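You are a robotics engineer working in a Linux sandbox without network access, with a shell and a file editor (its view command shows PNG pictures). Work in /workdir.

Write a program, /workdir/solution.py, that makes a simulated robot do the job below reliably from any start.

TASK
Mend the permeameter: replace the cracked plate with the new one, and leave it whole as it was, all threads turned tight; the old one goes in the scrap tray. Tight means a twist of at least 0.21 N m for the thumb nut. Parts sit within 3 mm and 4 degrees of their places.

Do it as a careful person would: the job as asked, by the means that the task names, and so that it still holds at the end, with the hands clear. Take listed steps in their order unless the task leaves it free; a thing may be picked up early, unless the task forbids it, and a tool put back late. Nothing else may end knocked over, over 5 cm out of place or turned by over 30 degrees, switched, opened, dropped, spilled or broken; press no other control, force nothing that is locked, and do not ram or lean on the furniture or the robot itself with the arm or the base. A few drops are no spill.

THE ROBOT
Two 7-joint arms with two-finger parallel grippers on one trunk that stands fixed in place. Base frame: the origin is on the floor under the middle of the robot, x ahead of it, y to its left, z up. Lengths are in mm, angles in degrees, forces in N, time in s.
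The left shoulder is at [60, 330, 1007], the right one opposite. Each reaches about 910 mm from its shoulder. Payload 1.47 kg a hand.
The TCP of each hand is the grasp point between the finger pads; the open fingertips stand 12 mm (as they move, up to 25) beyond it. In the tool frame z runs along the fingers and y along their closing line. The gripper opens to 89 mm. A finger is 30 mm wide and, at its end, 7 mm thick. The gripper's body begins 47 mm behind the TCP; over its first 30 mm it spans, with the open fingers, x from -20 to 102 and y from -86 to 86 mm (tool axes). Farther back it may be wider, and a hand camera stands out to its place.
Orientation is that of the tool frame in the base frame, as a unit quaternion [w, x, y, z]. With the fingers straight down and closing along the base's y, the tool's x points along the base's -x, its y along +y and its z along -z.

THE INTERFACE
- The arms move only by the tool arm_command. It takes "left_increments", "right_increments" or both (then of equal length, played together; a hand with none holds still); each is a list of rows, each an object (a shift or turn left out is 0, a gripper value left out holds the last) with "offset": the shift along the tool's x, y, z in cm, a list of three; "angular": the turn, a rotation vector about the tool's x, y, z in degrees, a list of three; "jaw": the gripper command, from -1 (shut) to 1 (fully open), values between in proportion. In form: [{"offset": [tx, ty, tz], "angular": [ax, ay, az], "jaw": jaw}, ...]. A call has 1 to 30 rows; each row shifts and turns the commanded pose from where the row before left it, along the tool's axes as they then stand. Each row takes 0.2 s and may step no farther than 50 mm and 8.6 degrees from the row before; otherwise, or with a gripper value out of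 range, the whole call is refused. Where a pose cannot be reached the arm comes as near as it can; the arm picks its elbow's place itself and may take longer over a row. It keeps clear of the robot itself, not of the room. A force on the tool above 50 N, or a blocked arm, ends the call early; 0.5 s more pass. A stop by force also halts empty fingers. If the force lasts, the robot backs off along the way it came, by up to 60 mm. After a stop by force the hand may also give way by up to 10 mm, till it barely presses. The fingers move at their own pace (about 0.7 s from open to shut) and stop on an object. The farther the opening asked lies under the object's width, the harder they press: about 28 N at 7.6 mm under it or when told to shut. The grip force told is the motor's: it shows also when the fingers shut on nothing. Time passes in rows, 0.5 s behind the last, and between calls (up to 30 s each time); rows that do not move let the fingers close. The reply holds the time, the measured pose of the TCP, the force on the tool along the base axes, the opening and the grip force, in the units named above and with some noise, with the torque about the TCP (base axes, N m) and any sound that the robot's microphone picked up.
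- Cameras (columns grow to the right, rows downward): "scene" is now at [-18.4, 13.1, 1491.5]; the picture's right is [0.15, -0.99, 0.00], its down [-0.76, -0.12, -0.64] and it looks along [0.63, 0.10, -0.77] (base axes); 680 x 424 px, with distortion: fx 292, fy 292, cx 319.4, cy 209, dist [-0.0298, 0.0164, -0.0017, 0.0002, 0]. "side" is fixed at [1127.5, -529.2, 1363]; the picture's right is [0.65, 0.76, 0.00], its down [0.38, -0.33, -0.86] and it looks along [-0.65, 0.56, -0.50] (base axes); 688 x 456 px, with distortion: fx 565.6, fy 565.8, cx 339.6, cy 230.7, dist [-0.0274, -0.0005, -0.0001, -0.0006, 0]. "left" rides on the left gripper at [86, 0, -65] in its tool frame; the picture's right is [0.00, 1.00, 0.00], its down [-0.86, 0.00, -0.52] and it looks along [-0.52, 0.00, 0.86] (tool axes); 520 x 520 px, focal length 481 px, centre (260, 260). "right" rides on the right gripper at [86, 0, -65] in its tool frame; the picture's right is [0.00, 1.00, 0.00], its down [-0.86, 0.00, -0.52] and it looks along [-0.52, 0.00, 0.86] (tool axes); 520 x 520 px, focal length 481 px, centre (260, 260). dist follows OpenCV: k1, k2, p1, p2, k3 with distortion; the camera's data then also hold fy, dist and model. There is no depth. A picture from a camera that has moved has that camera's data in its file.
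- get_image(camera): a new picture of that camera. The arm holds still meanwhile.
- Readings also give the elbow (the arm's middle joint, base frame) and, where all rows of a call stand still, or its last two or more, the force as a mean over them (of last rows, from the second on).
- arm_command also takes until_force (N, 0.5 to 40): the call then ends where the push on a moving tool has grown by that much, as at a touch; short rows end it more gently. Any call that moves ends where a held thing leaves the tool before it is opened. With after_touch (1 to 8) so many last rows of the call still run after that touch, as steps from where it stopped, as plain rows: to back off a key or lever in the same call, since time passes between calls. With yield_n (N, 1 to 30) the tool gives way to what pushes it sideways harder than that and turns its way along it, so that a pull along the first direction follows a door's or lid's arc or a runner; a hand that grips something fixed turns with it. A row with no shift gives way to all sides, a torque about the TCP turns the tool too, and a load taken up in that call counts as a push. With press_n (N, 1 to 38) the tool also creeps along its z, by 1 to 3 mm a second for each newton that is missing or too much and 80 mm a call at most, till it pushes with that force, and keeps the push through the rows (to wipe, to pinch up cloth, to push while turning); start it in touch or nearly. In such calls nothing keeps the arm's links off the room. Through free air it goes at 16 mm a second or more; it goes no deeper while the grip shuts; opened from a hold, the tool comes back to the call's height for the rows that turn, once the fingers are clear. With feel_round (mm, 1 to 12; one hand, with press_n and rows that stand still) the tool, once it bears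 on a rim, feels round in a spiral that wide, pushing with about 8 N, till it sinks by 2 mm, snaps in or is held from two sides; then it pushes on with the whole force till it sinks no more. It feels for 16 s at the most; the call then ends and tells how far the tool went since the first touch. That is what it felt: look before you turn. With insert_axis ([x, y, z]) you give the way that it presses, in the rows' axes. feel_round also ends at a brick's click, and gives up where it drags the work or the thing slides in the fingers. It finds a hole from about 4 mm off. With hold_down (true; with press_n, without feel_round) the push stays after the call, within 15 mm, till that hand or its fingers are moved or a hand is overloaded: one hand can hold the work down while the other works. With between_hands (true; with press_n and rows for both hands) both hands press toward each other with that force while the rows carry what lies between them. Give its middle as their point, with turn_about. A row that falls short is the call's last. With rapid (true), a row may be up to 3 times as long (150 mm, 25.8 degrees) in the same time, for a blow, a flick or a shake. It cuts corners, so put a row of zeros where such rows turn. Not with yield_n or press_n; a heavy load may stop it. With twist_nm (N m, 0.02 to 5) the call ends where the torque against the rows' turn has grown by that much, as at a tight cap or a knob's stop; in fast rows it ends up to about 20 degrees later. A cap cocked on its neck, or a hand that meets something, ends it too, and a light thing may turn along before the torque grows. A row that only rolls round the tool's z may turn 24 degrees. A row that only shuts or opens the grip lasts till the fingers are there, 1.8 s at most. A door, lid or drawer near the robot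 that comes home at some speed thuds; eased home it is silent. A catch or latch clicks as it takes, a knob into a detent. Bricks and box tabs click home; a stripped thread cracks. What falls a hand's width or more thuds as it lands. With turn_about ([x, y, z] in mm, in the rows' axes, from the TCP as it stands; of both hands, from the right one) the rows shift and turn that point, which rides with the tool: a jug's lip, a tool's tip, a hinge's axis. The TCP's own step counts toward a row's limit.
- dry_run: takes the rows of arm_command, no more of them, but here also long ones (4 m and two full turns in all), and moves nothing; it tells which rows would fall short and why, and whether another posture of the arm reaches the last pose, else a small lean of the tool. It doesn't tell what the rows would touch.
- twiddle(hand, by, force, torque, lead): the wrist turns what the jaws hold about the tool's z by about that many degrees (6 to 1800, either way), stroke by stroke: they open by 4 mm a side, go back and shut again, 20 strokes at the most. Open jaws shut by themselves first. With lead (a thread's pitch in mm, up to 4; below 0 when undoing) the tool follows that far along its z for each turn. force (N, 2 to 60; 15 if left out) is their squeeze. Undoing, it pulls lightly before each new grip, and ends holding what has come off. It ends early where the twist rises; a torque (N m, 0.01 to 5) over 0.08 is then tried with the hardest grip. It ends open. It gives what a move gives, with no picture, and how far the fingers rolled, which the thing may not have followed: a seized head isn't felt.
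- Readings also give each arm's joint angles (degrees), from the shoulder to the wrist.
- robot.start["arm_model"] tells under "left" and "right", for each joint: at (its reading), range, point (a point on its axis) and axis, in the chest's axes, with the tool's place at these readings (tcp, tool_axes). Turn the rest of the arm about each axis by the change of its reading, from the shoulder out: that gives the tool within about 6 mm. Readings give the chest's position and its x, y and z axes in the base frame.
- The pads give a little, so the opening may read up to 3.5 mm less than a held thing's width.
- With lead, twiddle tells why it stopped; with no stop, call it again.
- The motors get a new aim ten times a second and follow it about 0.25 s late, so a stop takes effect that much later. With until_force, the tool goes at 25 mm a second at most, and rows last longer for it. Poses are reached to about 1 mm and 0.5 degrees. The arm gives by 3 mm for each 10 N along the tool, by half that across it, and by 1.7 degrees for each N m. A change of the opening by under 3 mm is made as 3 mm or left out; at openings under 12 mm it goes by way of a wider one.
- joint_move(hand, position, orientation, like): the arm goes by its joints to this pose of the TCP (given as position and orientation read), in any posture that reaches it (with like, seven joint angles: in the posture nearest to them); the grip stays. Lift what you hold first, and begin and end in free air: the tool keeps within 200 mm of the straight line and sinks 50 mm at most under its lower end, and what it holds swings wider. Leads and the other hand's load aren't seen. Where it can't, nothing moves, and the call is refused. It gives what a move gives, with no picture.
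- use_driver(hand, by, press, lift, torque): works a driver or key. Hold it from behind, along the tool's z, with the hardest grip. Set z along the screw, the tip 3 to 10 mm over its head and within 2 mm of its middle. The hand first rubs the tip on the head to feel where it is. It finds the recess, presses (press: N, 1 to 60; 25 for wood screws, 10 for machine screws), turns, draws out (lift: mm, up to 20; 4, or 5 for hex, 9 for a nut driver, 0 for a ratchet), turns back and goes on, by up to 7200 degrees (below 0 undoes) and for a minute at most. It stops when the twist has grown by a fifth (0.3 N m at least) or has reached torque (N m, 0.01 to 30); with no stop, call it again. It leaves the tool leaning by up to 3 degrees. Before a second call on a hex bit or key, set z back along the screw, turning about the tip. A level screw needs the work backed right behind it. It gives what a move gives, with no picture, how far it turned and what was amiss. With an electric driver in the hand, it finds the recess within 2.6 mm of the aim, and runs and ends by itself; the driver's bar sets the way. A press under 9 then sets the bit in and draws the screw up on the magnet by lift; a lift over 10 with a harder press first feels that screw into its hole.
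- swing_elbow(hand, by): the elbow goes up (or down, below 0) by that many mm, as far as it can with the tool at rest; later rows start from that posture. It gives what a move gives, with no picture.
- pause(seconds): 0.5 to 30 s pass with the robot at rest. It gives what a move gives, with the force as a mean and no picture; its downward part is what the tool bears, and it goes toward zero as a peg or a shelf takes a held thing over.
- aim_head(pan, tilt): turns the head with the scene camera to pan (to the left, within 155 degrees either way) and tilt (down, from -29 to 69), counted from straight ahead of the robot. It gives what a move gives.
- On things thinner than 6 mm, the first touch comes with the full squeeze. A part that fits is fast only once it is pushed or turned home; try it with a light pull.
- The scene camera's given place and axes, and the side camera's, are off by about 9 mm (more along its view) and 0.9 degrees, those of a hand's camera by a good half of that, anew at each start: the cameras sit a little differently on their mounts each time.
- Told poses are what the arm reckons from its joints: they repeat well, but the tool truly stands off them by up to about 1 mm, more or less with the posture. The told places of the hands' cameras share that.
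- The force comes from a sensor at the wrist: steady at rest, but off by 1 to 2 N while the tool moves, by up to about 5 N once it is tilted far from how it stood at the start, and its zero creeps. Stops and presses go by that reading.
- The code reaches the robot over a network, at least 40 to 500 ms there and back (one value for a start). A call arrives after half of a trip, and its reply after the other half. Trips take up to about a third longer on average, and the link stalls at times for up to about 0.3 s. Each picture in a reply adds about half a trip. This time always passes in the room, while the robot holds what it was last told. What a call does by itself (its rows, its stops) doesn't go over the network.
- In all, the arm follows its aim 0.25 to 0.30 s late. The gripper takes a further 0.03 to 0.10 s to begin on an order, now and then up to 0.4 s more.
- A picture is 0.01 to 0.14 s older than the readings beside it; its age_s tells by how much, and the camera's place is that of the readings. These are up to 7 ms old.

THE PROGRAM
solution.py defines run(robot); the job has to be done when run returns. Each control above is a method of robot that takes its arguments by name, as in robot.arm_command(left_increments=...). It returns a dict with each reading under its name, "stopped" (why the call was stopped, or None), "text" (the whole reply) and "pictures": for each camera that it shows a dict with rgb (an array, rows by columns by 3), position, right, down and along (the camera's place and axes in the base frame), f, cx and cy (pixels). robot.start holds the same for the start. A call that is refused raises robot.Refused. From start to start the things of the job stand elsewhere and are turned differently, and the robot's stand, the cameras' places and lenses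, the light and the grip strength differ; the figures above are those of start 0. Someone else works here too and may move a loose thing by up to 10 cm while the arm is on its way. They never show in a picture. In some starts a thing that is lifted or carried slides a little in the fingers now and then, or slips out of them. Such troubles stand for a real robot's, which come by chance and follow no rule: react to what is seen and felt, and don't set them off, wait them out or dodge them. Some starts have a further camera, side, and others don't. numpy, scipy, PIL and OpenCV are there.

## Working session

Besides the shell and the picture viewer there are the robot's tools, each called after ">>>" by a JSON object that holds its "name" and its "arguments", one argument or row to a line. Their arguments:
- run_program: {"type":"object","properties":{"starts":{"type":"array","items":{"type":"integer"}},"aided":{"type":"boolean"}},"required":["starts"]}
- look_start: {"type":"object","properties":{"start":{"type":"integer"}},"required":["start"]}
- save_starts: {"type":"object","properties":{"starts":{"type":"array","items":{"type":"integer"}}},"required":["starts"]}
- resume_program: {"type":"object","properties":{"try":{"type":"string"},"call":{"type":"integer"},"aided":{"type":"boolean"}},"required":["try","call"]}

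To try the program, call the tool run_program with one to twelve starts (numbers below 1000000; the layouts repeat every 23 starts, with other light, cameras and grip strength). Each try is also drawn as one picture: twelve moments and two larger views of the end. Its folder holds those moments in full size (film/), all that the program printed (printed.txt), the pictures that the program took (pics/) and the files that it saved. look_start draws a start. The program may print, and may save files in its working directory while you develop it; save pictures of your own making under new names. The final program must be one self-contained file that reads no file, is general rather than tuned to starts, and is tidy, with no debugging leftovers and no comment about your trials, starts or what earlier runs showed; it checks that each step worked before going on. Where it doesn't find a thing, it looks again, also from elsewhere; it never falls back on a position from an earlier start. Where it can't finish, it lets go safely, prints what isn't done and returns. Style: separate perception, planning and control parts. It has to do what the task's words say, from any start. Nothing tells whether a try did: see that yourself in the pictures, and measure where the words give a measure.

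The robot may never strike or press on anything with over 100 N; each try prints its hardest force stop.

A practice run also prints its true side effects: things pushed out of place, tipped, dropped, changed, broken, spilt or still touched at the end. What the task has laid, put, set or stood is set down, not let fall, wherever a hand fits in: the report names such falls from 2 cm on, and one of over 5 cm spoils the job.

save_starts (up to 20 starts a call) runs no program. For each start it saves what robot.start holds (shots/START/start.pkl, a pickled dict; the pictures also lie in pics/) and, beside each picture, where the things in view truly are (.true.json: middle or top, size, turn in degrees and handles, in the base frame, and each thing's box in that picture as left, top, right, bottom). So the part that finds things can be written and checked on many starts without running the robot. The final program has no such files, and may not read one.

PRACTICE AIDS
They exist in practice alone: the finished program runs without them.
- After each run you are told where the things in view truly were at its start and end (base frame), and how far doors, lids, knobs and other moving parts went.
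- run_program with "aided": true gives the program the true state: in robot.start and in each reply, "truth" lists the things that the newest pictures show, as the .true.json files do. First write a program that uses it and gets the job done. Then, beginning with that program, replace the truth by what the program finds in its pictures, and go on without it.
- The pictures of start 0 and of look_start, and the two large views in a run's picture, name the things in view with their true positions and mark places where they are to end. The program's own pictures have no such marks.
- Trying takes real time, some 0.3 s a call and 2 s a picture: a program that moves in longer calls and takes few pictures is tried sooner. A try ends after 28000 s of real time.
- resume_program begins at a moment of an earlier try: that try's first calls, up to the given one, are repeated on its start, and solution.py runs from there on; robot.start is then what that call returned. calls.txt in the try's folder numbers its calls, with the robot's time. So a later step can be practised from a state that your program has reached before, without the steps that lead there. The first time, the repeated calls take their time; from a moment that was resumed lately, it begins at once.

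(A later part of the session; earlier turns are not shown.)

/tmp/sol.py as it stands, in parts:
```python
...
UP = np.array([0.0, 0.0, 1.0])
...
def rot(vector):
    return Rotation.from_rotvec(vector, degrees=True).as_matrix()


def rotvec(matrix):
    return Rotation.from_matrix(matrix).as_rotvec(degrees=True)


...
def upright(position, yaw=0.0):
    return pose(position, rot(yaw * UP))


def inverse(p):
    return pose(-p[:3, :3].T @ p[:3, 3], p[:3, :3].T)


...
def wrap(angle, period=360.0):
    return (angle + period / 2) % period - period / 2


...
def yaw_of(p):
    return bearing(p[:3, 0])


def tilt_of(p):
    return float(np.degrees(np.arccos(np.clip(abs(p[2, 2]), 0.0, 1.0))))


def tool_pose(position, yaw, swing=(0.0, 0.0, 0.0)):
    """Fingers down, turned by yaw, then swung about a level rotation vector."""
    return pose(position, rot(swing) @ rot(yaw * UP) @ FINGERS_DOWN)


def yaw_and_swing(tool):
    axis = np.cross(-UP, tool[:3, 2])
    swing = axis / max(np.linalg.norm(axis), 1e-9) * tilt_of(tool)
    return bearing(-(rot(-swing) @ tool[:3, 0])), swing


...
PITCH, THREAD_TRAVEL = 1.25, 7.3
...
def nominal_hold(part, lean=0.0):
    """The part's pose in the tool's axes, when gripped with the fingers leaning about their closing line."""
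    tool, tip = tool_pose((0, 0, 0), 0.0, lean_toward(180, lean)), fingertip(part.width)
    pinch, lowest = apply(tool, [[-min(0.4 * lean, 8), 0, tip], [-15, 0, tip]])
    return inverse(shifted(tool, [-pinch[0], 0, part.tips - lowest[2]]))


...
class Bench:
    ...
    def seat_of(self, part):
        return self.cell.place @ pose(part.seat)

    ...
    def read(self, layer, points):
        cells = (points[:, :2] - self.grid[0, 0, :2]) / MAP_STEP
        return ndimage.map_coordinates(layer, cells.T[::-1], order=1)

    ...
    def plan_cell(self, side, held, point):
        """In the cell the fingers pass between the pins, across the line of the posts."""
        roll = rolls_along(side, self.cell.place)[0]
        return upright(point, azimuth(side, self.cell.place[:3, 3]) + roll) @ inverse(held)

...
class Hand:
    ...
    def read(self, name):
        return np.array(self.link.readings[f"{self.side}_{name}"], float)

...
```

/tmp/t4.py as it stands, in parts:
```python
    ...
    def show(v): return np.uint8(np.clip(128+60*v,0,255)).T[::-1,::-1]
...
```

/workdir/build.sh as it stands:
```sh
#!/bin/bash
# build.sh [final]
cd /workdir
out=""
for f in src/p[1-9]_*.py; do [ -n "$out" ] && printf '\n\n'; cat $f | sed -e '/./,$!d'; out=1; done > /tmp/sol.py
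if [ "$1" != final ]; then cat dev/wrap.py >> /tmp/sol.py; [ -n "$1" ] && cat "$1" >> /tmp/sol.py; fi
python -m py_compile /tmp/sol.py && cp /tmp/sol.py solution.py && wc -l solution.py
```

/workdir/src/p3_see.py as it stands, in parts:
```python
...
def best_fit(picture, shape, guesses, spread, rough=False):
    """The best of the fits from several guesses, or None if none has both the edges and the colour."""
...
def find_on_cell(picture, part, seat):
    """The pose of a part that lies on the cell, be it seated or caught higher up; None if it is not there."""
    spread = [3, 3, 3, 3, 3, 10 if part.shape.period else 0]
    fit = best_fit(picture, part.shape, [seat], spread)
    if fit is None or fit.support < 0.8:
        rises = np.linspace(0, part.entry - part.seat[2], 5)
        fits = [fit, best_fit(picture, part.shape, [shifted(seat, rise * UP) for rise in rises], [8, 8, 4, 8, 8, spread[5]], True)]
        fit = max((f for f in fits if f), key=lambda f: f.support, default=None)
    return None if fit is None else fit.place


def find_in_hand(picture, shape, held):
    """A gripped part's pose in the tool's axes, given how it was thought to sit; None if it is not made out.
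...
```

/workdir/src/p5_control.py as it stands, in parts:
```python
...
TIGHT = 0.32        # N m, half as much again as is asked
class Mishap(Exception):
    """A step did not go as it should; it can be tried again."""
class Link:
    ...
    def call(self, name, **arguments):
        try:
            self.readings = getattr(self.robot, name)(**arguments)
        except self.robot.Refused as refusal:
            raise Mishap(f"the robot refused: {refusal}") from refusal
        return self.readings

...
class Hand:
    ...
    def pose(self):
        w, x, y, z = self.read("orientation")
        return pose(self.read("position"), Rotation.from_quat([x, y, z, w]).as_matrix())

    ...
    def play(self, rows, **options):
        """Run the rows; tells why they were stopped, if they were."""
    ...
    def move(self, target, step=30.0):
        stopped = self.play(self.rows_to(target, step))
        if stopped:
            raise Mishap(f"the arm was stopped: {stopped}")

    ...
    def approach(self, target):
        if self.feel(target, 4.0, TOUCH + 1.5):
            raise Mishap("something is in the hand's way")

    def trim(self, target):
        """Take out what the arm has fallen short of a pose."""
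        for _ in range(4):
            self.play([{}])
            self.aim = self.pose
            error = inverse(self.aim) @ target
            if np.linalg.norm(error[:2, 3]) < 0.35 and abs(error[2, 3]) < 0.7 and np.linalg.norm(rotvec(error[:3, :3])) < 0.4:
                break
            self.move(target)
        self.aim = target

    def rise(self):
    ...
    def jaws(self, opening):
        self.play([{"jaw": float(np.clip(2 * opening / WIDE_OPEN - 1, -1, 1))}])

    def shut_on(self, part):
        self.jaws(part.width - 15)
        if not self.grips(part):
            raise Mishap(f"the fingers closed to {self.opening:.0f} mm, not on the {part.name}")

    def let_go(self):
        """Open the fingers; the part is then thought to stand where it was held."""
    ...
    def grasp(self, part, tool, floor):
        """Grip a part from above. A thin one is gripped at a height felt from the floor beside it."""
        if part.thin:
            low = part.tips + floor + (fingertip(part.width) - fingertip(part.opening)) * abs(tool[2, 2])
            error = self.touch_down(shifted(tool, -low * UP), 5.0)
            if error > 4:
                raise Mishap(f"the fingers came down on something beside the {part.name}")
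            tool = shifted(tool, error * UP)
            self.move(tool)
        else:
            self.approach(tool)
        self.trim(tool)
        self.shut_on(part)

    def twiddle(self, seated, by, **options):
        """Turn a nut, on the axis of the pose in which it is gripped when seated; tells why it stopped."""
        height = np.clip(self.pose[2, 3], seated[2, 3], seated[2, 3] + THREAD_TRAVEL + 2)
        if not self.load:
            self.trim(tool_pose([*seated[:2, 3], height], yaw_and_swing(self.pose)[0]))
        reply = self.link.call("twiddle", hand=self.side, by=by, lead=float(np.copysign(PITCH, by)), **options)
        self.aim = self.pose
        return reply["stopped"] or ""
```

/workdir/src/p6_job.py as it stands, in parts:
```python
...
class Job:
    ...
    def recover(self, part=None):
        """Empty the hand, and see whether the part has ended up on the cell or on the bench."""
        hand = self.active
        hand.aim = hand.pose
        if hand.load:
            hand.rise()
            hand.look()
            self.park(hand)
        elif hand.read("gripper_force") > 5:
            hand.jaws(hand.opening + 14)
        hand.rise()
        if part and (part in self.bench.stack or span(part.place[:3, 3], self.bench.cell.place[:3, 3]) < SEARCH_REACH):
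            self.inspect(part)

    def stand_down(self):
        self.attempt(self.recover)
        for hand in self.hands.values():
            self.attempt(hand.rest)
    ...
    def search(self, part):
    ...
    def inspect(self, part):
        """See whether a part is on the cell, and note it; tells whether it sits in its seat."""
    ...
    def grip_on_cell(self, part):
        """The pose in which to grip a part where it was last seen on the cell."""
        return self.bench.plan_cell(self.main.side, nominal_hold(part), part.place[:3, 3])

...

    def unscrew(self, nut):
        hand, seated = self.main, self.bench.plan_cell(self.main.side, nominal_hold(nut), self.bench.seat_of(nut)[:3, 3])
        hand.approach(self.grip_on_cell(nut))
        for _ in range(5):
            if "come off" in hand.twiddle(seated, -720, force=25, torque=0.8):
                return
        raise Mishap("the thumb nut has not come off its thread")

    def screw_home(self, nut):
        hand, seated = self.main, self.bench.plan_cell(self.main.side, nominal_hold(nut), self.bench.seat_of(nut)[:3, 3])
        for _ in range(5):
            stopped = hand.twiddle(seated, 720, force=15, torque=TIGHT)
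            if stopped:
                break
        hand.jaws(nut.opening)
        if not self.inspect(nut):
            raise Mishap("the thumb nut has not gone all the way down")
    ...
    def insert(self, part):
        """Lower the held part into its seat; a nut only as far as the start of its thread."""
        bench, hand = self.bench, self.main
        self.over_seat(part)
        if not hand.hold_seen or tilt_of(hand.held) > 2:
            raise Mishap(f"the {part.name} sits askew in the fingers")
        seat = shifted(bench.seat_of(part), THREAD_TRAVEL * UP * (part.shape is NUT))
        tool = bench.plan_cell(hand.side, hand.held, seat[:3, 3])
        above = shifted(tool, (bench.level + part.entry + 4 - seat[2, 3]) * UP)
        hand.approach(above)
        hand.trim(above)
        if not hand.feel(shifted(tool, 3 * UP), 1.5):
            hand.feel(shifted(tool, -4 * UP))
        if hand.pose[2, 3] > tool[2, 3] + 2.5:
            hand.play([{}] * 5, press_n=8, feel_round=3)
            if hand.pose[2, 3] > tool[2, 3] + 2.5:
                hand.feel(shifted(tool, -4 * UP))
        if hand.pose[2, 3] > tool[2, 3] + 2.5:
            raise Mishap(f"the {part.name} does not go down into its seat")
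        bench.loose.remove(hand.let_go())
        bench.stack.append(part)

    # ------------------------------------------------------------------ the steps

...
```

```bash
cd /workdir && cat dev/wrap.py dev/show.py dev/lib.py dev/ld.py; ls runs; ls runs/014_start2 | head -20; ls runs/014_start2/pics | head -50; head -30 runs/014_start2/calls.txt
```

```text
# ---------------------------------------------------------------- development wrapper
import pickle, time, sys, traceback, builtins
np.set_printoptions(suppress=True, linewidth=220, precision=1)
_LOG = open('log.txt', 'w', buffering=1)
_S = dict(n=0, pic=0, truth={}, t0=time.time(), clock=0, job=None)
def _log(*a): builtins.print(*a, file=_LOG)
def print(*a):
    _log('#####', '%.0fs' % _S['clock'], *a)
    if a and (a[0].startswith('  ') or a[0].startswith(('Not', 'The'))): builtins.print('%.0fs' % _S['clock'], *a)
def _where():
    f = sys._getframe(2); out = []
    while f:
        if f.f_code.co_name in ('attempt',): break
        if not f.f_code.co_name.startswith(('_', '<')) and f.f_code.co_name not in ('call', 'play', 'picture', 'wrapped'): out.append(f.f_code.co_name)
        f = f.f_back
    return '<'.join(out[:4])
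class _Robot:
    def __init__(s, r): s.r = r; s.start = r.start; s.Refused = r.Refused
    def __getattr__(s, name):
        def wrapped(**k):
            rep = getattr(s.r, name)(**k); _S['n'] += 1
            if 'truth' in rep: _S['truth'] = rep['truth']
            if name == 'get_image':
                _log('%d get_image %s  [%s]' % (_S['n'], k['camera'], _where())); return rep
            _S['clock'] = rep.get('clock', 0)
            side = k.get('hand') or ('left' if 'left_increments' in k else 'right')
            rows = k.get(side + '_increments')
            opt = {a: b for a, b in k.items() if not a.endswith('increments') and a != 'hand'}
            what = name if rows is None else 'jaw' if 'jaw' in rows[0] else 'idle' if not rows[0] else '%drows' % len(rows)
            extra = [l for l in rep['text'].split('\n') if not l.startswith(('left', 'right', 'chest', 'head', 'clock')) and l.strip()]
            _log('%d %.0fs %s %s %s p%s F%s Mz %.2f w %.1f J7 %.0f %s [%s]' % (_S['n'], _S['clock'], side[0], what, opt or '', np.array(rep[side + '_position']), np.array(rep[side + '_wrist_force']), rep[side + '_moment'][2],
                 rep[side + '_grip_width'], rep[side + '_joint angles'][6], ' | '.join(extra)[:400], _where()))
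            return rep
        return wrapped
_Pinit = Picture.__init__
def _init(s, data, tcp=None, opening=None, mount=np.eye(4)):
    _Pinit(s, data, tcp, opening, mount); s.n = _S['n']; s.truth = _S['truth']
    pickle.dump(dict(tcp=tcp, w=opening, mount=mount, truth=_S['truth']), open('p%03d.pkl' % s.n, 'wb'))
Picture.__init__ = _init
_NAMES = {id(NUT): 'thumb nut', id(HEAD): 'cell head', id(RING): 'brass soil ring', id(OLD_PLATE): 'cracked plate', id(NEW_PLATE): 'new plate', id(TRAY): 'scrap'}
def _desc(pic, shape, place):
    name = _NAMES.get(id(shape), 'cell')
    if place is None: return '%s NONE' % name
    s = '%s at %s yaw %.1f tilt %.1f' % (name, place[:3, 3], yaw_of(place), tilt_of(place))
    try:
        f = fit_edges([pic], shape, place, np.zeros(6)); s += ' sup %.2f/%d pur %.2f' % (f.support, f.edges, purity(pic, shape, place))
    except Exception as e: s += ' ?%r' % e
    ts = [t for t in pic.truth or [] if t['name'] == (name if name != 'cell' else 'cell base')]
    if ts:
        g = lambda t: np.array(t.get('centre') or t.get('top'))
        t = min(ts, key=lambda t: span(g(t), place[:3, 3])); c = g(t) - (direction(t['yaw']) * 10.6 if name == 'cell' else 0)
        s += '  ERR %s z %.1f' % (place[:2, 3] - c[:2], place[2, 3] - t.get('foot_top_z', [740])[0]) + (' yaw %.1f' % wrap(yaw_of(place) - t['yaw'], 180) if shape.period == 180 else '') + (' ttilt %s' % t['tilt'] if t.get('tilt') else '')
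    return s
def _spy(name, shape_of, place_of):
    fn = globals()[name]
    def spied(pic, *a, **k):
        _S['depth'] = _S.get('depth', 0) + 1
        out = fn(pic, *a, **k); _S['depth'] -= 1
        if not _S['depth']:
            pickle.dump((name, pic.n, [(p, [(q.outline, q.low, q.high) for q in ps]) for p, ps in pic.screens], None if out is None else place_of(pic, out),
                         [(q.outline, q.low, q.high, q.edges) for q in shape_of(a).prisms], [x for x in a if isinstance(x, np.ndarray)]), _FITS); _FITS.flush()
            _log('      %s #%d: %s' % (name, pic.n, _desc(pic, shape_of(a), None if out is None else place_of(pic, out))),
                 '' if name != 'find_in_hand' or out is None else 'held %s change %s' % (out[:3, 3], out[:3, 3] - a[1][:3, 3]))
        return out
    globals()[name] = spied
_FITS = open('fits.pkl', 'wb')
_spy('find', lambda a: a[0], lambda p, o: o)
_spy('find_cell', lambda a: cell_shape(a[0][0]), lambda p, o: o)
_spy('find_on_cell', lambda a: a[0].shape, lambda p, o: o)
_spy('find_in_hand', lambda a: a[0], lambda p, o: p.tool @ o)
_cal = calibrate
def calibrate(pictures, places, shape):
    f = _cal(pictures, places, shape); _log('      calibrate', len(pictures), 'mount', f.mount[:3, 3], rotvec(f.mount[:3, :3]), 'sup %.2f' % f.support, f.place[:3, 3]); return f
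_chart = Bench.chart
def _chart2(s, *a):
    _chart(s, *a); pickle.dump((s.grid, s.room, s.headroom, s.cell.place, [p.place for p in s.loose]), open('map.pkl', 'wb'))
Bench.chart = _chart2
_run = run
def run(robot):
    try: _run(_Robot(robot))
    except Exception:
        _log(traceback.format_exc()); builtins.print(traceback.format_exc()[-900:])
    builtins.print('calls', _S['n'], 'sim', _S['clock'], 'real %.0f' % (time.time() - _S['t0']))
# show.py RUNDIR n n n ...  : pictures with the fits drawn in
import sys,json,pickle
exec(open('/workdir/dev/lib.py').read())
def data(run,n):
    f=glob.glob(f'{run}/pics/{n:03d}_*.png')[0];d=json.load(open(f[:-4]+'.json'));d['rgb']=cv2.imread(f)[:,:,::-1].copy();return d
def pic(run,n):
    e=pickle.load(open(f'{run}/p{n:03d}.pkl','rb'));p=Picture(data(run,n),e['tcp'],e['w'],e['mount']);p.truth=e['truth'];return p
def fits(run):
    f=open(f'{run}/fits.pkl','rb');out=[]
    while True:
        try: out.append(pickle.load(f))
        except EOFError: return out
def overlay(im,p,shape,place,k,col=(0,255,0)):
    pts,_=visible_edges(p,shape,place)
    for q in (p.project(apply(place,pts))+0.5)*k-0.5: cv2.circle(im,tuple(int(v*16) for v in q),14,col,-1,cv2.LINE_AA,4)
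def base(run,n,k=1):
    return cv2.resize(np.uint8(255*(data(run,n)['rgb'][:,:,::-1]/255)**0.75),None,fx=k,fy=k,interpolation=cv2.INTER_CUBIC)
if __name__=='__main__':
    ims=[];labs=[]
    for a in sys.argv[1:]:
        if not a.isdigit(): run='/workdir/runs/'+a;F=fits(run);continue
        n=int(a);im=base(run,n);p=pic(run,n)
        for name,m,screens,place,prisms,args in F:
            if m==n and place is not None:
                p.screens=[(pl,[Prism(*q) for q in ps]) for pl,ps in screens]
                overlay(im,p,Shape([Prism(*q) for q in prisms],'',None,20),place,1,{'find_cell':(0,255,255),'find_in_hand':(255,0,255)}.get(name,(0,255,0)))
        ims.append(im);labs.append(f'{run[-12:]} #{n}')
    sheet(ims,min(len(ims),3),labels=labs)
import sys,os;sys.path[:0]=['/workdir/dev']
from ld import *
for f in sorted(glob.glob('/workdir/src/p[1-9]_*.py')): exec(compile(open(f).read(),f,'exec'))
np.set_printoptions(suppress=True,linewidth=200,precision=2)
def T(p,name): return [t for t in p['truth'] if t['name']==name]
def draw(pic,scale=2):
    im=cv2.resize(np.ascontiguousarray(np.uint8(np.clip(pic.rgb*1.3,0,255))[:,:,::-1]),None,fx=scale,fy=scale,interpolation=cv2.INTER_CUBIC)
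    if hasattr(pic,'dbg'):
        for p,n,o,w in zip(*pic.dbg[:4]):
            c=(0,255,0) if w>0 and abs(o)<1.5 else (0,0,255)
            q=(p+0.5)*scale-0.5
            cv2.circle(im,tuple(int(v*16) for v in q),int(16*0.6*scale),c,-1,cv2.LINE_AA,4)
    return im
def groups(pics):
    G={}
    for p in pics:
        px,n,o,w,pts,world=p.dbg
        mm=np.linalg.norm(world-p.camera[:3,3],axis=1)/p.focal[0]
        for t,oo,ww in zip(p.tags,o*mm,w*(abs(o)<2.5)): G.setdefault(t,[]).append((oo,ww))
    return G
def regress(acc,pic,shape,place,pre=''):
    pts,tan=visible_edges(pic,shape,place)
    if not len(pts): return
    px=pic.project(apply(place,pts));n=(pic.project(apply(place,pts+0.1*tan))-px)[:,::-1]*[1,-1];n/=np.linalg.norm(n,axis=1,keepdims=True)
    o,w=edge_offsets(pic,px,n,2.0)
    out=np.cross(tan,UP)
    for i,t in enumerate(pic.tags):
        if t.endswith('s'):
            d=pts[i,:2]-shape.prisms[int(t[:-1])].outline.mean(0);out[i]=np.r_[d/np.linalg.norm(d),0]
    a=np.sum((pic.project(apply(place,pts+out))-px)*n,1);b=np.sum((pic.project(apply(place,pts+UP))-px)*n,1)
    for i,t in enumerate(pic.tags):
        k=pre+t
        if len(shape.prisms[int(t[:-1])].outline)==4 and not t.endswith('s'): k+='x' if abs(out[i,0])>.5 else 'y'
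        acc.setdefault(k,[]).append((a[i],b[i],o[i],w[i]))
def report(acc):
    for k,v in sorted(acc.items()):
        v=np.array(v);x=np.zeros(2)
        for it in range(8):
            w=v[:,3]/(1+((v[:,2]-v[:,:2]@x)/0.8)**2);A=v[:,:2]
            x=np.linalg.solve(A.T@(w[:,None]*A)+1e-1*np.eye(2),A.T@(w*v[:,2]))
        r=v[:,2]-v[:,:2]@x
        print('%-10s n %5d  grow %.2f  up %.2f   med|r| %.2f px  w %.2f'%(k,len(v),*x,np.median(abs(r)),v[:,3].mean()))
def seen(shape,others):
    return Shape(list(shape.prisms),shape.colour,shape.face,shape.level,shape.period)
def P(d,mount=np.eye(4)):
    if d.get('cam')=='scene': return Picture(d)
    return Picture(d,d['tool'][:3,3] if 'tool' in d else d['tcp'],d['w'],mount)
def mute(ps,z): return [Prism(p.outline,p.low+z,p.high+z,'') for p in ps]
import pickle,glob,cv2,numpy as np
def load(pat): return [dict(pickle.load(open(f,'rb')),file=f) for f in sorted(glob.glob(pat))]
def bgr(p): return np.ascontiguousarray(p['rgb'][:,:,::-1])
def sheet(ims,cols,scale=1.0,out='/workdir/view/a.png',labels=None):
    ims=[cv2.resize(i,None,fx=scale,fy=scale,interpolation=cv2.INTER_AREA if scale<1 else cv2.INTER_CUBIC) if scale!=1 else i for i in ims]
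    h=max(i.shape[0] for i in ims);w=max(i.shape[1] for i in ims)
    M=np.zeros(((len(ims)+cols-1)//cols*h,cols*w,3),np.uint8)
    for k,i in enumerate(ims):
        if i.ndim==2: i=cv2.cvtColor(i,cv2.COLOR_GRAY2BGR)
        r,c=divmod(k,cols);M[r*h:r*h+i.shape[0],c*w:c*w+i.shape[1]]=i
        if labels: cv2.putText(M,labels[k],(c*w+3,r*h+12),0,0.4,(0,255,255),1)
    cv2.imwrite(out,M)
def lab(p): return p['file'].replace('/workdir/','').replace('runs/','').replace('.pkl','').replace('start','s')
003_start2
004_start2
005_start2
006_start2
007_start2
008_start2
009_start2
010_start2
011_start2
012_start2
013_start0
013_start1
013_start10
013_start14
013_start16
013_start18
013_start20
013_start3
013_start4
013_start5
013_start6
013_start7
014_start2
014_start4
014_start6
015_start2
015_start9
calls.txt
film
film.png
fits.pkl
log.txt
map.pkl
p006.pkl
p009.pkl
p013.pkl
p016.pkl
p019.pkl
p022.pkl
p025.pkl
p035.pkl
p065.pkl
p077.pkl
p113.pkl
p119.pkl
p126.pkl
p138.pkl
000_left.json
000_left.png
000_right.json
000_right.png
000_scene.json
000_scene.png
000_side.json
000_side.png
007_scene.json
007_scene.png
011_left.json
011_left.png
016_left.json
016_left.png
020_left.json
020_left.png
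023_left.json
023_left.png
027_left.json
027_left.png
031_left.json
031_left.png
044_left.json
044_left.png
080_left.json
080_left.png
093_left.json
093_left.png
134_left.json
134_left.png
140_left.json
140_left.png
147_left.json
147_left.png
160_left.json
160_left.png
175_left.json
175_left.png
187_left.json
187_left.png
195_left.json
195_left.png
199_left.json
199_left.png
206_left.json
206_left.png
210_left.json
210_left.png
218_left.json
218_left.png
1 1.3 s arm_command
2 4.2 s arm_command
3 5.2 s arm_command
4 8.4 s arm_command
5 9.7 s aim_head
6 9.9 s get_image
7 15.2 s arm_command
8 16.1 s arm_command
9 16.3 s get_image
10 17.9 s arm_command
11 22.1 s arm_command
12 23.0 s arm_command
13 23.2 s get_image
14 26.3 s arm_command
15 27.3 s arm_command
16 27.5 s get_image
17 30.6 s arm_command
18 31.5 s arm_command
19 31.8 s get_image
20 34.9 s arm_command
21 35.8 s arm_command
22 36.1 s get_image
23 39.4 s arm_command
24 40.4 s arm_command
25 40.6 s get_image
26 42.8 s arm_command
27 48.5 s arm_command
28 52.3 s arm_command
29 55.2 s arm_command
30 56.2 s arm_command
```

```bash
cd /workdir && python - <<'E'
import re
s=open('dev/show.py').read()
s=s.replace("""    f=glob.glob(f'{run}/pics/{n:03d}_*.png')[0];""","""    calls=[int(l.split()[0]) for l in open(f'{run}/calls.txt') if 'get_image' in l]
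    f=sorted((g for g in glob.glob(f'{run}/pics/*.png') if '/000_' not in g),key=lambda g:int(os.path.basename(g).split('_')[0]))[calls.index(n)];""")
open('dev/show.py','w').write(s)
E
grep -n "thud" -B12 -A12 runs/014_start2/log.txt | cut -c1-260; ls runs/014_start2/film
```

```text
129-103 512s l idle  p[634.6  39.2 870.3] F[ 0.4 -0.7  0. ] Mz 0.01 w 48.0 J7 112  [trim<twiddle<unscrew<take_out]
130-104 513s l 1rows  p[633.2  37.9 870.1] F[ 0.1 -1.3 -0.2] Mz 0.00 w 48.0 J7 112  [move<trim<twiddle<unscrew]
131-105 514s l idle  p[633.4  38.2 870.2] F[ 0.5 -0.7 -0.1] Mz 0.01 w 48.0 J7 112  [trim<twiddle<unscrew<take_out]
132-106 515s l 1rows  p[634.8  38.  871.5] F[ 0.3 -0.7  0.1] Mz 0.01 w 48.0 J7 112  [move<trim<twiddle<unscrew]
133-107 516s l idle  p[634.7  38.1 871.3] F[ 0.3 -0.7  0.1] Mz 0.01 w 48.0 J7 112  [trim<twiddle<unscrew<take_out]
134-108 517s l 1rows  p[634.3  39.2 870.1] F[ 0.3 -0.7  0.3] Mz 0.01 w 48.0 J7 112  [move<trim<twiddle<unscrew]
135-109 535s l twiddle {'by': -720, 'lead': -1.25, 'force': 25, 'torque': 0.8} p[634.2  39.6 876.4] F[ 0.5 -0.7 -0.1] Mz 0.00 w 32.1 J7 158 fingers rolled: -230.0 | strokes: 2 | stopped: it has come off its thread and is still held [twiddle<unscrew<take_out<ta
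136-110 536s l 3rows {'until_force': 10.0} p[634.   39.5 882.3] F[ 0.3 -0.6 -0.2] Mz -0.01 w 32.1 J7 158  [feel<take_out<take_off]
137-111 538s l 2rows  p[634.1  39.2 912.4] F[ 0.3 -0.6  0.4] Mz 0.00 w 32.1 J7 159  [move<rise<take_out<take_off]
138-112 538s l idle  p[634.3  39.3 911.6] F[ 0.4 -0.7 -0.4] Mz 0.00 w 32.1 J7 159  [look<take_out<take_off]
139-113 get_image left  [look<take_out<take_off]
140-      find_in_hand #113: thumb nut at [634.6  38.9 881.5] yaw -40.5 tilt 0.0 sup 0.52/102 pur 1.00  ERR [-0.4 -1.1] z 0.5 held [-0.6 -0.1 30.1] change [-0.6 -0.1  1.9]
141:114 544s l 22rows  p[611.3 240.4 912.2] F[ 0.5 -0.8  0. ] Mz 0.00 w 0.0 J7 -20 heard: thud | stopped in row 22 (left hand): the held thing left the tool; the commanded pose is now the measured one [move<hover<set_down<park]
142-115 545s l jaw  p[611.  240.2 912.3] F[ 0.5 -0.9  0.3] Mz 0.00 w 44.1 J7 -20  [jaws<let_go<move<hover]
143-##### 545s   the thumb nut slipped out of the fingers
144-##### 545s take off the head
145-116 546s l jaw  p[611.  240.2 912.3] F[ 0.6 -1.   0.3] Mz 0.00 w 44.1 J7 -20  [jaws<take_out<take_off]
146-117 549s l 8rows  p[635.7  88.5 911.8] F[ 0.4 -0.5 -0.5] Mz 0.00 w 44.1 J7 -64  [move<hover<over_seat<inspect]
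147-118 550s l idle  p[635.4  88.9 911.9] F[ 0.3 -0.7 -0.2] Mz 0.00 w 44.1 J7 -64  [look<over_seat<inspect<take_out]
148-119 get_image left  [look<over_seat<inspect<take_out]
149-      find_cell #119: cell at [635.6  89.  739.9] yaw 88.7 tilt 0.0 sup 0.98/213 pur 0.98 
150-      find_on_cell #119: cell head at [635.3  88.8 811.4] yaw 88.7 tilt 0.2 sup 0.95/263 pur 0.98 
151-120 554s l 16rows {'until_force': 5.0} p[635.   88.8 848.8] F[ 0.7 -0.3 -0.1] Mz 0.00 w 44.1 J7 -63  [feel<approach<grasp<take_out]
152-121 555s l idle  p[635.1  88.6 849.2] F[ 0.6 -0.6 -0.1] Mz 0.00 w 44.1 J7 -63  [trim<grasp<take_out<take_off]
153-122 556s l jaw  p[635.2  88.6 849.3] F[ 0.8 -0.7  0.2] Mz 0.00 w 32.1 J7 -63  [jaws<shut_on<grasp<take_out]
00_0s.png
01_15s.png
02_27s.png
03_49s.png
04_62s.png
05_128s.png
06_262s.png
07_317s.png
08_445s.png
09_566s.png
10_633s.png
11_736s.png
```

View /workdir/runs/014_start2/film.png

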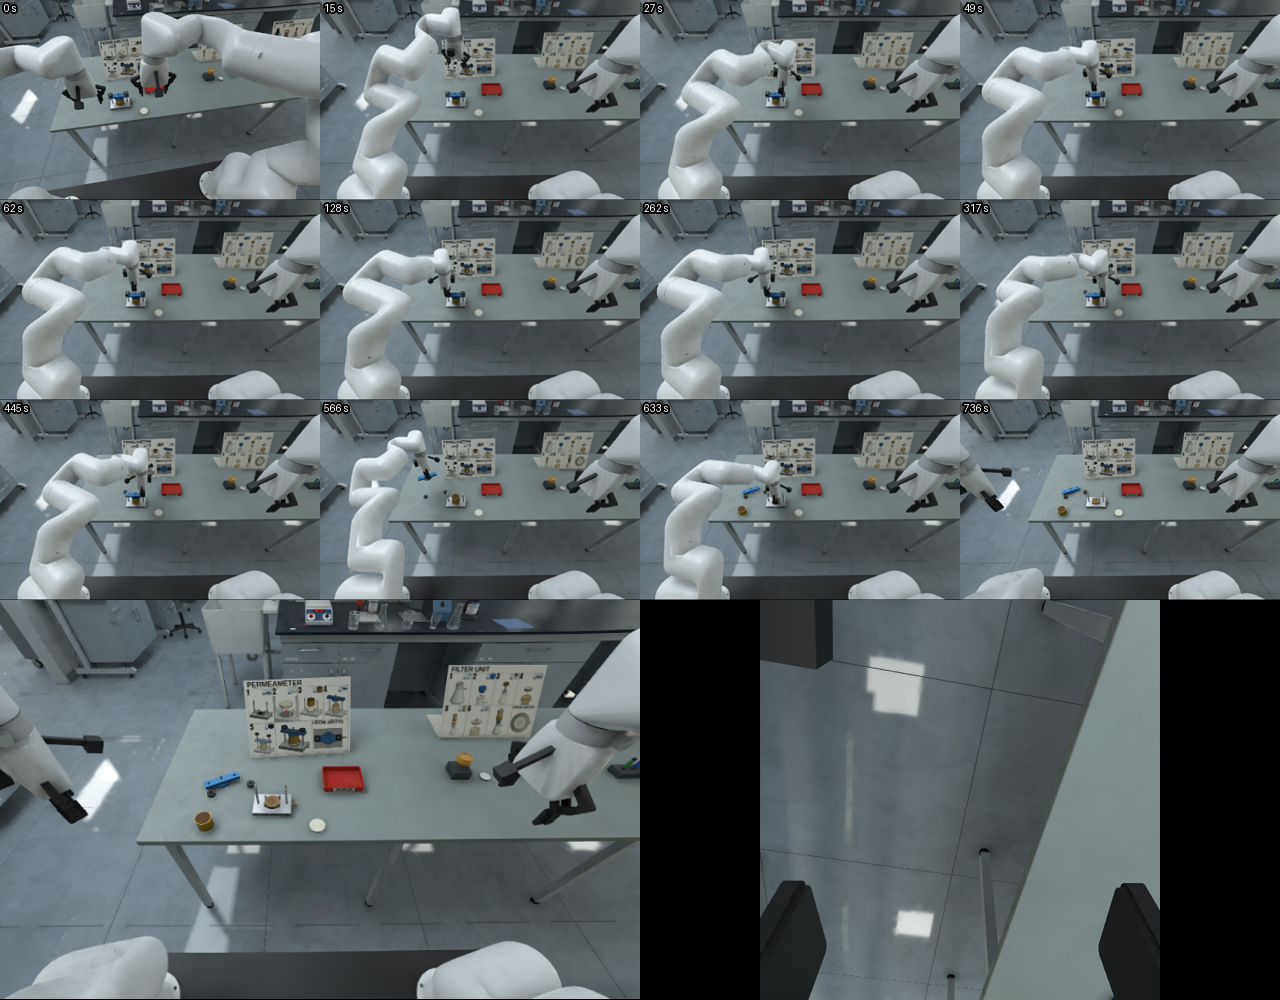

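```bash
cd /workdir && python - <<'E'
def sub(f,a,b):
    s=open(f).read(); assert s.count(a)==1,(f,a,s.count(a)); open(f,'w').write(s.replace(a,b))
c='src/p5_control.py'
sub(c,'''        """Take out what the arm has fallen short of a pose."""
        for _ in range(4):
            self.play([{}])
            self.aim = self.pose
            error = inverse(self.aim) @ target
            if np.linalg.norm(error[:2, 3]) < 0.35 and abs(error[2, 3]) < 0.7 and np.linalg.norm(rotvec(error[:3, :3])) < 0.4:
                break
            self.move(target)
        self.aim = target
''','''        """Take out most of what the arm has fallen short of a pose."""
        for _ in range(4):
            self.play([{}])
            error = inverse(self.pose) @ target
            shift, turn = error[:3, 3], rotvec(error[:3, :3])
            if np.linalg.norm(shift[:2]) < 0.45 and abs(shift[2]) < 1.0 and np.linalg.norm(turn) < 0.5:
                break
            self.move(self.aim @ pose(0.6 * shift, rot(0.6 * turn)))
        self.aim = target
''')
sub(c,"low = part.tips + floor +","low = part.tips - floor +")
sub(c,'''            self.approach(tool)
        self.trim(tool)
        self.shut_on(part)
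''','''            self.approach(tool)
        self.trim(tool)
        self.shut_on(part)
''')
sub(c,'''    def twiddle(self, seated, by, **options):
        """Turn a nut, on the axis of the pose in which it is gripped when seated; tells why it stopped."""
        height = np.clip(self.pose[2, 3], seated[2, 3], seated[2, 3] + THREAD_TRAVEL + 2)
        if not self.load:
            self.trim(tool_pose([*seated[:2, 3], height], yaw_and_swing(self.pose)[0]))
        reply = self.link.call("twiddle", hand=self.side, by=by, lead=float(np.copysign(PITCH, by)), **options)
        self.aim = self.pose
        return reply["stopped"] or ""
''','''    def twiddle(self, seated, raised, by, **options):
        """Turn a nut that stands `raised` over the pose in which it is gripped when seated, till that ends by itself; tells why."""
        for _ in range(6):
            tool = tool_pose(seated[:3, 3] + np.clip(raised, 0, THREAD_TRAVEL) * UP, yaw_and_swing(self.aim)[0])
            self.move(tool)
            self.trim(tool)
            reply = self.link.call("twiddle", hand=self.side, by=by, lead=float(np.copysign(PITCH, by)), **options)
            self.aim = self.pose
            if reply["stopped"]:
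                return reply["stopped"]
            raised -= reply["fingers rolled"] / 360 * PITCH
        return ""
''')
j='src/p6_job.py'
sub(j,'''    def unscrew(self, nut):
        hand, seated = self.main, self.bench.plan_cell(self.main.side, nominal_hold(nut), self.bench.seat_of(nut)[:3, 3])
        hand.approach(self.grip_on_cell(nut))
        for _ in range(5):
            if "come off" in hand.twiddle(seated, -720, force=25, torque=0.8):
                return
        raise Mishap("the thumb nut has not come off its thread")

    def screw_home(self, nut):
        hand, seated = self.main, self.bench.plan_cell(self.main.side, nominal_hold(nut), self.bench.seat_of(nut)[:3, 3])
        for _ in range(5):
            stopped = hand.twiddle(seated, 720, force=15, torque=TIGHT)
            if stopped:
                break
        hand.jaws(nut.opening)
''','''    def turn(self, nut, by, **options):
        seat = self.bench.seat_of(nut)[:3, 3]
        return self.main.twiddle(self.bench.plan_cell(self.main.side, nominal_hold(nut), seat), nut.place[2, 3] - seat[2], by, **options)

    def unscrew(self, nut):
        self.main.approach(self.grip_on_cell(nut))
        if "come off" not in self.turn(nut, -900, force=25, torque=0.8):
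            raise Mishap("the thumb nut has not come off its thread")
        self.main.shut_on(nut)

    def screw_home(self, nut):
        stopped = self.turn(nut, 720, force=15, torque=TIGHT)
        self.main.jaws(nut.opening)
''')
sub(j,'''        bench.loose.remove(hand.let_go())
        bench.stack.append(part)
''','''        bench.loose.remove(hand.let_go())
        bench.stack.append(part)
        part.place = seat
''')
sub(j,'''            self.inspect(part)

    def stand_down''','''            self.inspect(part)
        if part in self.bench.loose:
            self.search(part)

    def stand_down''')
p='src/p3_see.py'
sub(p,'''    return None if fit is None else fit.place


def find_in_hand''','''    if fit is not None and abs(fit.place[2, 3] - seat[2, 3]) < 2.5 and tilt_of(fit.place) < 4:
        seated = best_fit(picture, part.shape, [upright([*fit.place[:2, 3], seat[2, 3]], yaw_of(fit.place))], [3, 3, 0, 0, 0, spread[5]])
        if seated is not None and seated.support > fit.support - 0.1:
            fit = seated
    return None if fit is None else fit.place


def find_in_hand''')
w='dev/wrap.py'
sub(w,"w %.1f J7","w %.1f g %.0f J7")
sub(w,"rep[side + '_grip_width'], rep","rep[side + '_grip_width'], rep[side + '_gripper_force'], rep")
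E
./build.sh
```

```text
1516 solution.py
```

>>> {"name": "run_program", "arguments": {
  "starts": [0,2,3,4,6,9],
  "aided": true
}}

```text
start 0: the program ran to its end; ended at 1048 s after 424 calls; force stops 0; side effects: none; picture: runs/016_start0/film.png
truly, at the start (base frame, mm): cell base middle [598.0, -42.0, 795.0], turned 43.0 degrees; new plate middle [600.0, 135.0, 744.0], turned -49.0 degrees; brass soil ring middle [591.0, -49.0, 791.0], turned 43.0 degrees; cell head middle [591.0, -49.0, 832.0], turned 43.0 degrees; thumb nut middle [554.0, -83.0, 841.0], turned 43.0 degrees; thumb nut middle [627.0, -15.0, 841.0], turned 43.0 degrees; cracked plate middle [591.0, -49.0, 766.0], turned 43.0 degrees; scrap top [804.0, 101.0, 744.0], turned -1.0 degrees; cell leaflet middle [582.0, 397.0, 873.0], turned -7.0 degrees
truly, at the end (base frame, mm): cell base middle [598.0, -42.0, 795.0], turned 43.0 degrees; new plate middle [296.0, 321.0, 744.0], turned -20.0 degrees; brass soil ring middle [535.0, 64.0, 760.0], turned 0.0 degrees; cell head middle [424.0, 216.0, 761.0], turned 116.0 degrees; thumb nut middle [527.0, 175.0, 748.0], turned 48.0 degrees; thumb nut middle [695.0, -103.0, 748.0], turned 80.0 degrees; cracked plate middle [822.0, 100.0, 748.0], turned 63.0 degrees; scrap top [804.0, 101.0, 744.0], turned -1.0 degrees; cell leaflet middle [582.0, 397.0, 873.0], turned -7.0 degrees
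719s   the new plate sits askew in the fingers
783s   the new plate sits askew in the fingers
846s   the new plate sits askew in the fingers
906s   the new plate sits askew in the fingers
966s   the new plate sits askew in the fingers
1023s   the new plate sits askew in the fingers
1048s Not done: put on the new plate; put on the soil ring; put on the head; put on the thumb nut; put on the thumb nut; make sure that the thumb nut is tight; make sure that the thumb nut is tight; leave the cell where it stood
calls 424 sim 1048.1 real 1180

start 2: the program ran to its end; ended at 957 s after 389 calls; force stops 0; side effects: none; picture: runs/016_start2/film.png
truly, at the start (base frame, mm): cell base middle [636.0, 80.0, 795.0], turned -91.0 degrees; new plate middle [547.0, -64.0, 744.0], turned -99.0 degrees; brass soil ring middle [636.0, 90.0, 791.0], turned -91.0 degrees; cell head middle [636.0, 90.0, 832.0], turned -91.0 degrees; thumb nut middle [637.0, 140.0, 841.0], turned -91.0 degrees; thumb nut middle [635.0, 40.0, 841.0], turned -91.0 degrees; cracked plate middle [636.0, 90.0, 766.0], turned -91.0 degrees; scrap top [760.0, -170.0, 744.0], turned -90.0 degrees
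truly, at the end (base frame, mm): 
490s   the thumb nut slipped out of the fingers
723s   the new plate sits askew in the fingers
772s   the new plate sits askew in the fingers
819s   the new plate sits askew in the fingers
874s   the new plate sits askew in the fingers
879s   the new plate slipped out of the fingers
933s   the new plate sits askew in the fingers
957s Not done: put on the new plate; put on the soil ring; put on the head; put on the thumb nut; put on the thumb nut; make sure that the thumb nut is tight; make sure that the thumb nut is tight; leave the cell where it stood
calls 389 sim 956.8 real 1084

start 3: the program ran to its end; ended at 1051 s after 387 calls; force stops 0; side effects: none; picture: runs/016_start3/film.png
truly, at the start (base frame, mm): cell base middle [618.0, 212.0, 795.0], turned -137.0 degrees; new plate middle [754.0, -89.0, 744.0], turned 98.0 degrees; brass soil ring middle [625.0, 219.0, 791.0], turned -137.0 degrees; cell head middle [625.0, 219.0, 832.0], turned -137.0 degrees; thumb nut middle [661.0, 253.0, 841.0], turned -137.0 degrees; thumb nut middle [589.0, 185.0, 841.0], turned -137.0 degrees; cracked plate middle [625.0, 219.0, 766.0], turned -137.0 degrees; scrap top [582.0, -129.0, 744.0], turned 98.0 degrees; scrap tray middle [582.0, -129.0, 754.0], turned 98.0 degrees
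truly, at the end (base frame, mm): cell base middle [618.0, 212.0, 795.0], turned -137.0 degrees; new plate middle [643.0, 48.0, 744.0], turned 118.0 degrees; brass soil ring middle [593.0, 370.0, 760.0], turned -176.0 degrees; cell head middle [737.0, 331.0, 761.0], turned 140.0 degrees; thumb nut middle [706.0, 139.0, 748.0], turned -137.0 degrees; thumb nut middle [546.0, 299.0, 748.0], turned -164.0 degrees; cracked plate middle [582.0, -130.0, 748.0], turned 139.0 degrees; scrap top [582.0, -129.0, 744.0], turned 98.0 degrees
718s   the views of the new plate did not agree
838s   the new plate sits askew in the fingers
890s   the new plate sits askew in the fingers
944s   the new plate sits askew in the fingers
997s   the new plate sits askew in the fingers
1043s   the fingers closed to 39 mm, not on the new plate
1051s Not done: put on the new plate; put on the soil ring; put on the head; put on the thumb nut; put on the thumb nut; make sure that the thumb nut is tight; make sure that the thumb nut is tight; leave the cell where it stood
calls 387 sim 1050.6 real 1184

start 4: the program ran to its end; ended at 1026 s after 465 calls; force stops 0; side effects: none; picture: runs/016_start4/film.png
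truly, at the start (base frame, mm): cell base middle [670.0, 10.0, 795.0], turned -129.0 degrees; new plate middle [818.0, 59.0, 744.0], turned -9.0 degrees; brass soil ring middle [676.0, 17.0, 791.0], turned -129.0 degrees; cell head middle [676.0, 17.0, 832.0], turned -129.0 degrees; thumb nut middle [707.0, 56.0, 841.0], turned -129.0 degrees; thumb nut middle [645.0, -22.0, 841.0], turned -129.0 degrees; cracked plate middle [676.0, 17.0, 766.0], turned -129.0 degrees; scrap top [656.0, -240.0, 744.0], turned 10.0 degrees; scrap tray middle [656.0, -240.0, 754.0], turned 10.0 degrees
truly, at the end (base frame, mm): cell base middle [670.0, 10.0, 795.0], turned -129.0 degrees; new plate middle [596.0, 104.0, 744.0], turned -91.0 degrees; brass soil ring middle [740.0, 289.0, 760.0], turned 177.0 degrees; cell head middle [613.0, 249.0, 761.0], turned -108.0 degrees; thumb nut middle [652.0, 152.0, 748.0], turned 163.0 degrees; thumb nut middle [692.0, 216.0, 748.0], turned 170.0 degrees; cracked plate middle [655.0, -241.0, 748.0], turned 126.0 degrees; scrap top [656.0, -240.0, 744.0], turned 10.0 degrees
762s   the new plate sits askew in the fingers
812s   the new plate sits askew in the fingers
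858s   the new plate sits askew in the fingers
910s   the new plate sits askew in the fingers
959s   the new plate sits askew in the fingers
1005s   the new plate sits askew in the fingers
1026s Not done: put on the new plate; put on the soil ring; put on the head; put on the thumb nut; put on the thumb nut; make sure that the thumb nut is tight; make sure that the thumb nut is tight; leave the cell where it stood
calls 465 sim 1025.7 real 1178

start 6: the program ran to its end; ended at 984 s after 439 calls; force stops 0; side effects: none; picture: runs/016_start6/film.png
truly, at the start (base frame, mm): cell base middle [725.0, 253.0, 795.0], turned -160.0 degrees; new plate middle [552.0, 149.0, 744.0], turned -99.0 degrees; brass soil ring middle [735.0, 257.0, 791.0], turned -160.0 degrees; cell head middle [735.0, 257.0, 832.0], turned -160.0 degrees; thumb nut middle [781.0, 274.0, 841.0], turned -160.0 degrees; thumb nut middle [688.0, 239.0, 841.0], turned -160.0 degrees; cracked plate middle [735.0, 257.0, 766.0], turned -160.0 degrees; scrap top [706.0, -50.0, 744.0], turned -167.0 degrees
truly, at the end (base frame, mm): cell base middle [697.0, 255.0, 795.0], turned -160.0 degrees; new plate middle [581.0, 416.0, 744.0], turned -67.0 degrees; brass soil ring middle [727.0, 121.0, 760.0], turned 163.0 degrees; cell head middle [735.0, 425.0, 761.0], turned 148.0 degrees; thumb nut middle [670.0, 368.0, 748.0], turned -176.0 degrees; thumb nut middle [606.0, 337.0, 748.0], turned -130.0 degrees; cracked plate middle [706.0, -51.0, 748.0], turned 178.0 degrees; scrap top [706.0, -50.0, 744.0], turned -167.0 degrees
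765s   the new plate sits askew in the fingers
800s   the fingers closed to 39 mm, not on the new plate
828s   the new plate sits askew in the fingers
872s   the new plate sits askew in the fingers
917s   the new plate sits askew in the fingers
965s   the new plate sits askew in the fingers
984s Not done: put on the new plate; put on the soil ring; put on the head; put on the thumb nut; put on the thumb nut; make sure that the thumb nut is tight; make sure that the thumb nut is tight; leave the cell where it stood
calls 439 sim 984.5 real 1180

start 9: the program ran to its end; ended at 919 s after 410 calls; force stops 0; side effects: none; picture: runs/016_start9/film.png
truly, at the start (base frame, mm): cell base middle [601.0, 147.0, 795.0], turned -124.0 degrees; new plate middle [763.0, 97.0, 744.0], turned -19.0 degrees; brass soil ring middle [606.0, 156.0, 791.0], turned -124.0 degrees; cell head middle [606.0, 156.0, 832.0], turned -124.0 degrees; thumb nut middle [634.0, 197.0, 841.0], turned -124.0 degrees; thumb nut middle [579.0, 114.0, 841.0], turned -124.0 degrees; cracked plate middle [606.0, 156.0, 766.0], turned -124.0 degrees; scrap top [670.0, -63.0, 744.0], turned 93.0 degrees; scrap tray middle [670.0, -63.0, 754.0], turned 93.0 degrees
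truly, at the end (base frame, mm): cell base middle [601.0, 147.0, 795.0], turned -124.0 degrees; new plate middle [615.0, 412.0, 744.0], turned 27.0 degrees; brass soil ring middle [582.0, 332.0, 760.0], turned -180.0 degrees; cell head middle [727.0, 267.0, 761.0], turned 154.0 degrees; thumb nut middle [543.0, 260.0, 748.0], turned -169.0 degrees; thumb nut middle [742.0, 180.0, 748.0], turned -133.0 degrees; cracked plate middle [673.0, -63.0, 748.0], turned 147.0 degrees; scrap top [670.0, -63.0, 744.0], turned 93.0 degrees
685s   the new plate sits askew in the fingers
726s   the new plate sits askew in the fingers
768s   the new plate sits askew in the fingers
811s   the new plate sits askew in the fingers
853s   the new plate sits askew in the fingers
899s   the new plate sits askew in the fingers
919s Not done: put on the new plate; put on the soil ring; put on the head; put on the thumb nut; put on the thumb nut; make sure that the thumb nut is tight; make sure that the thumb nut is tight; leave the cell where it stood
calls 410 sim 919.3 real 1077
```

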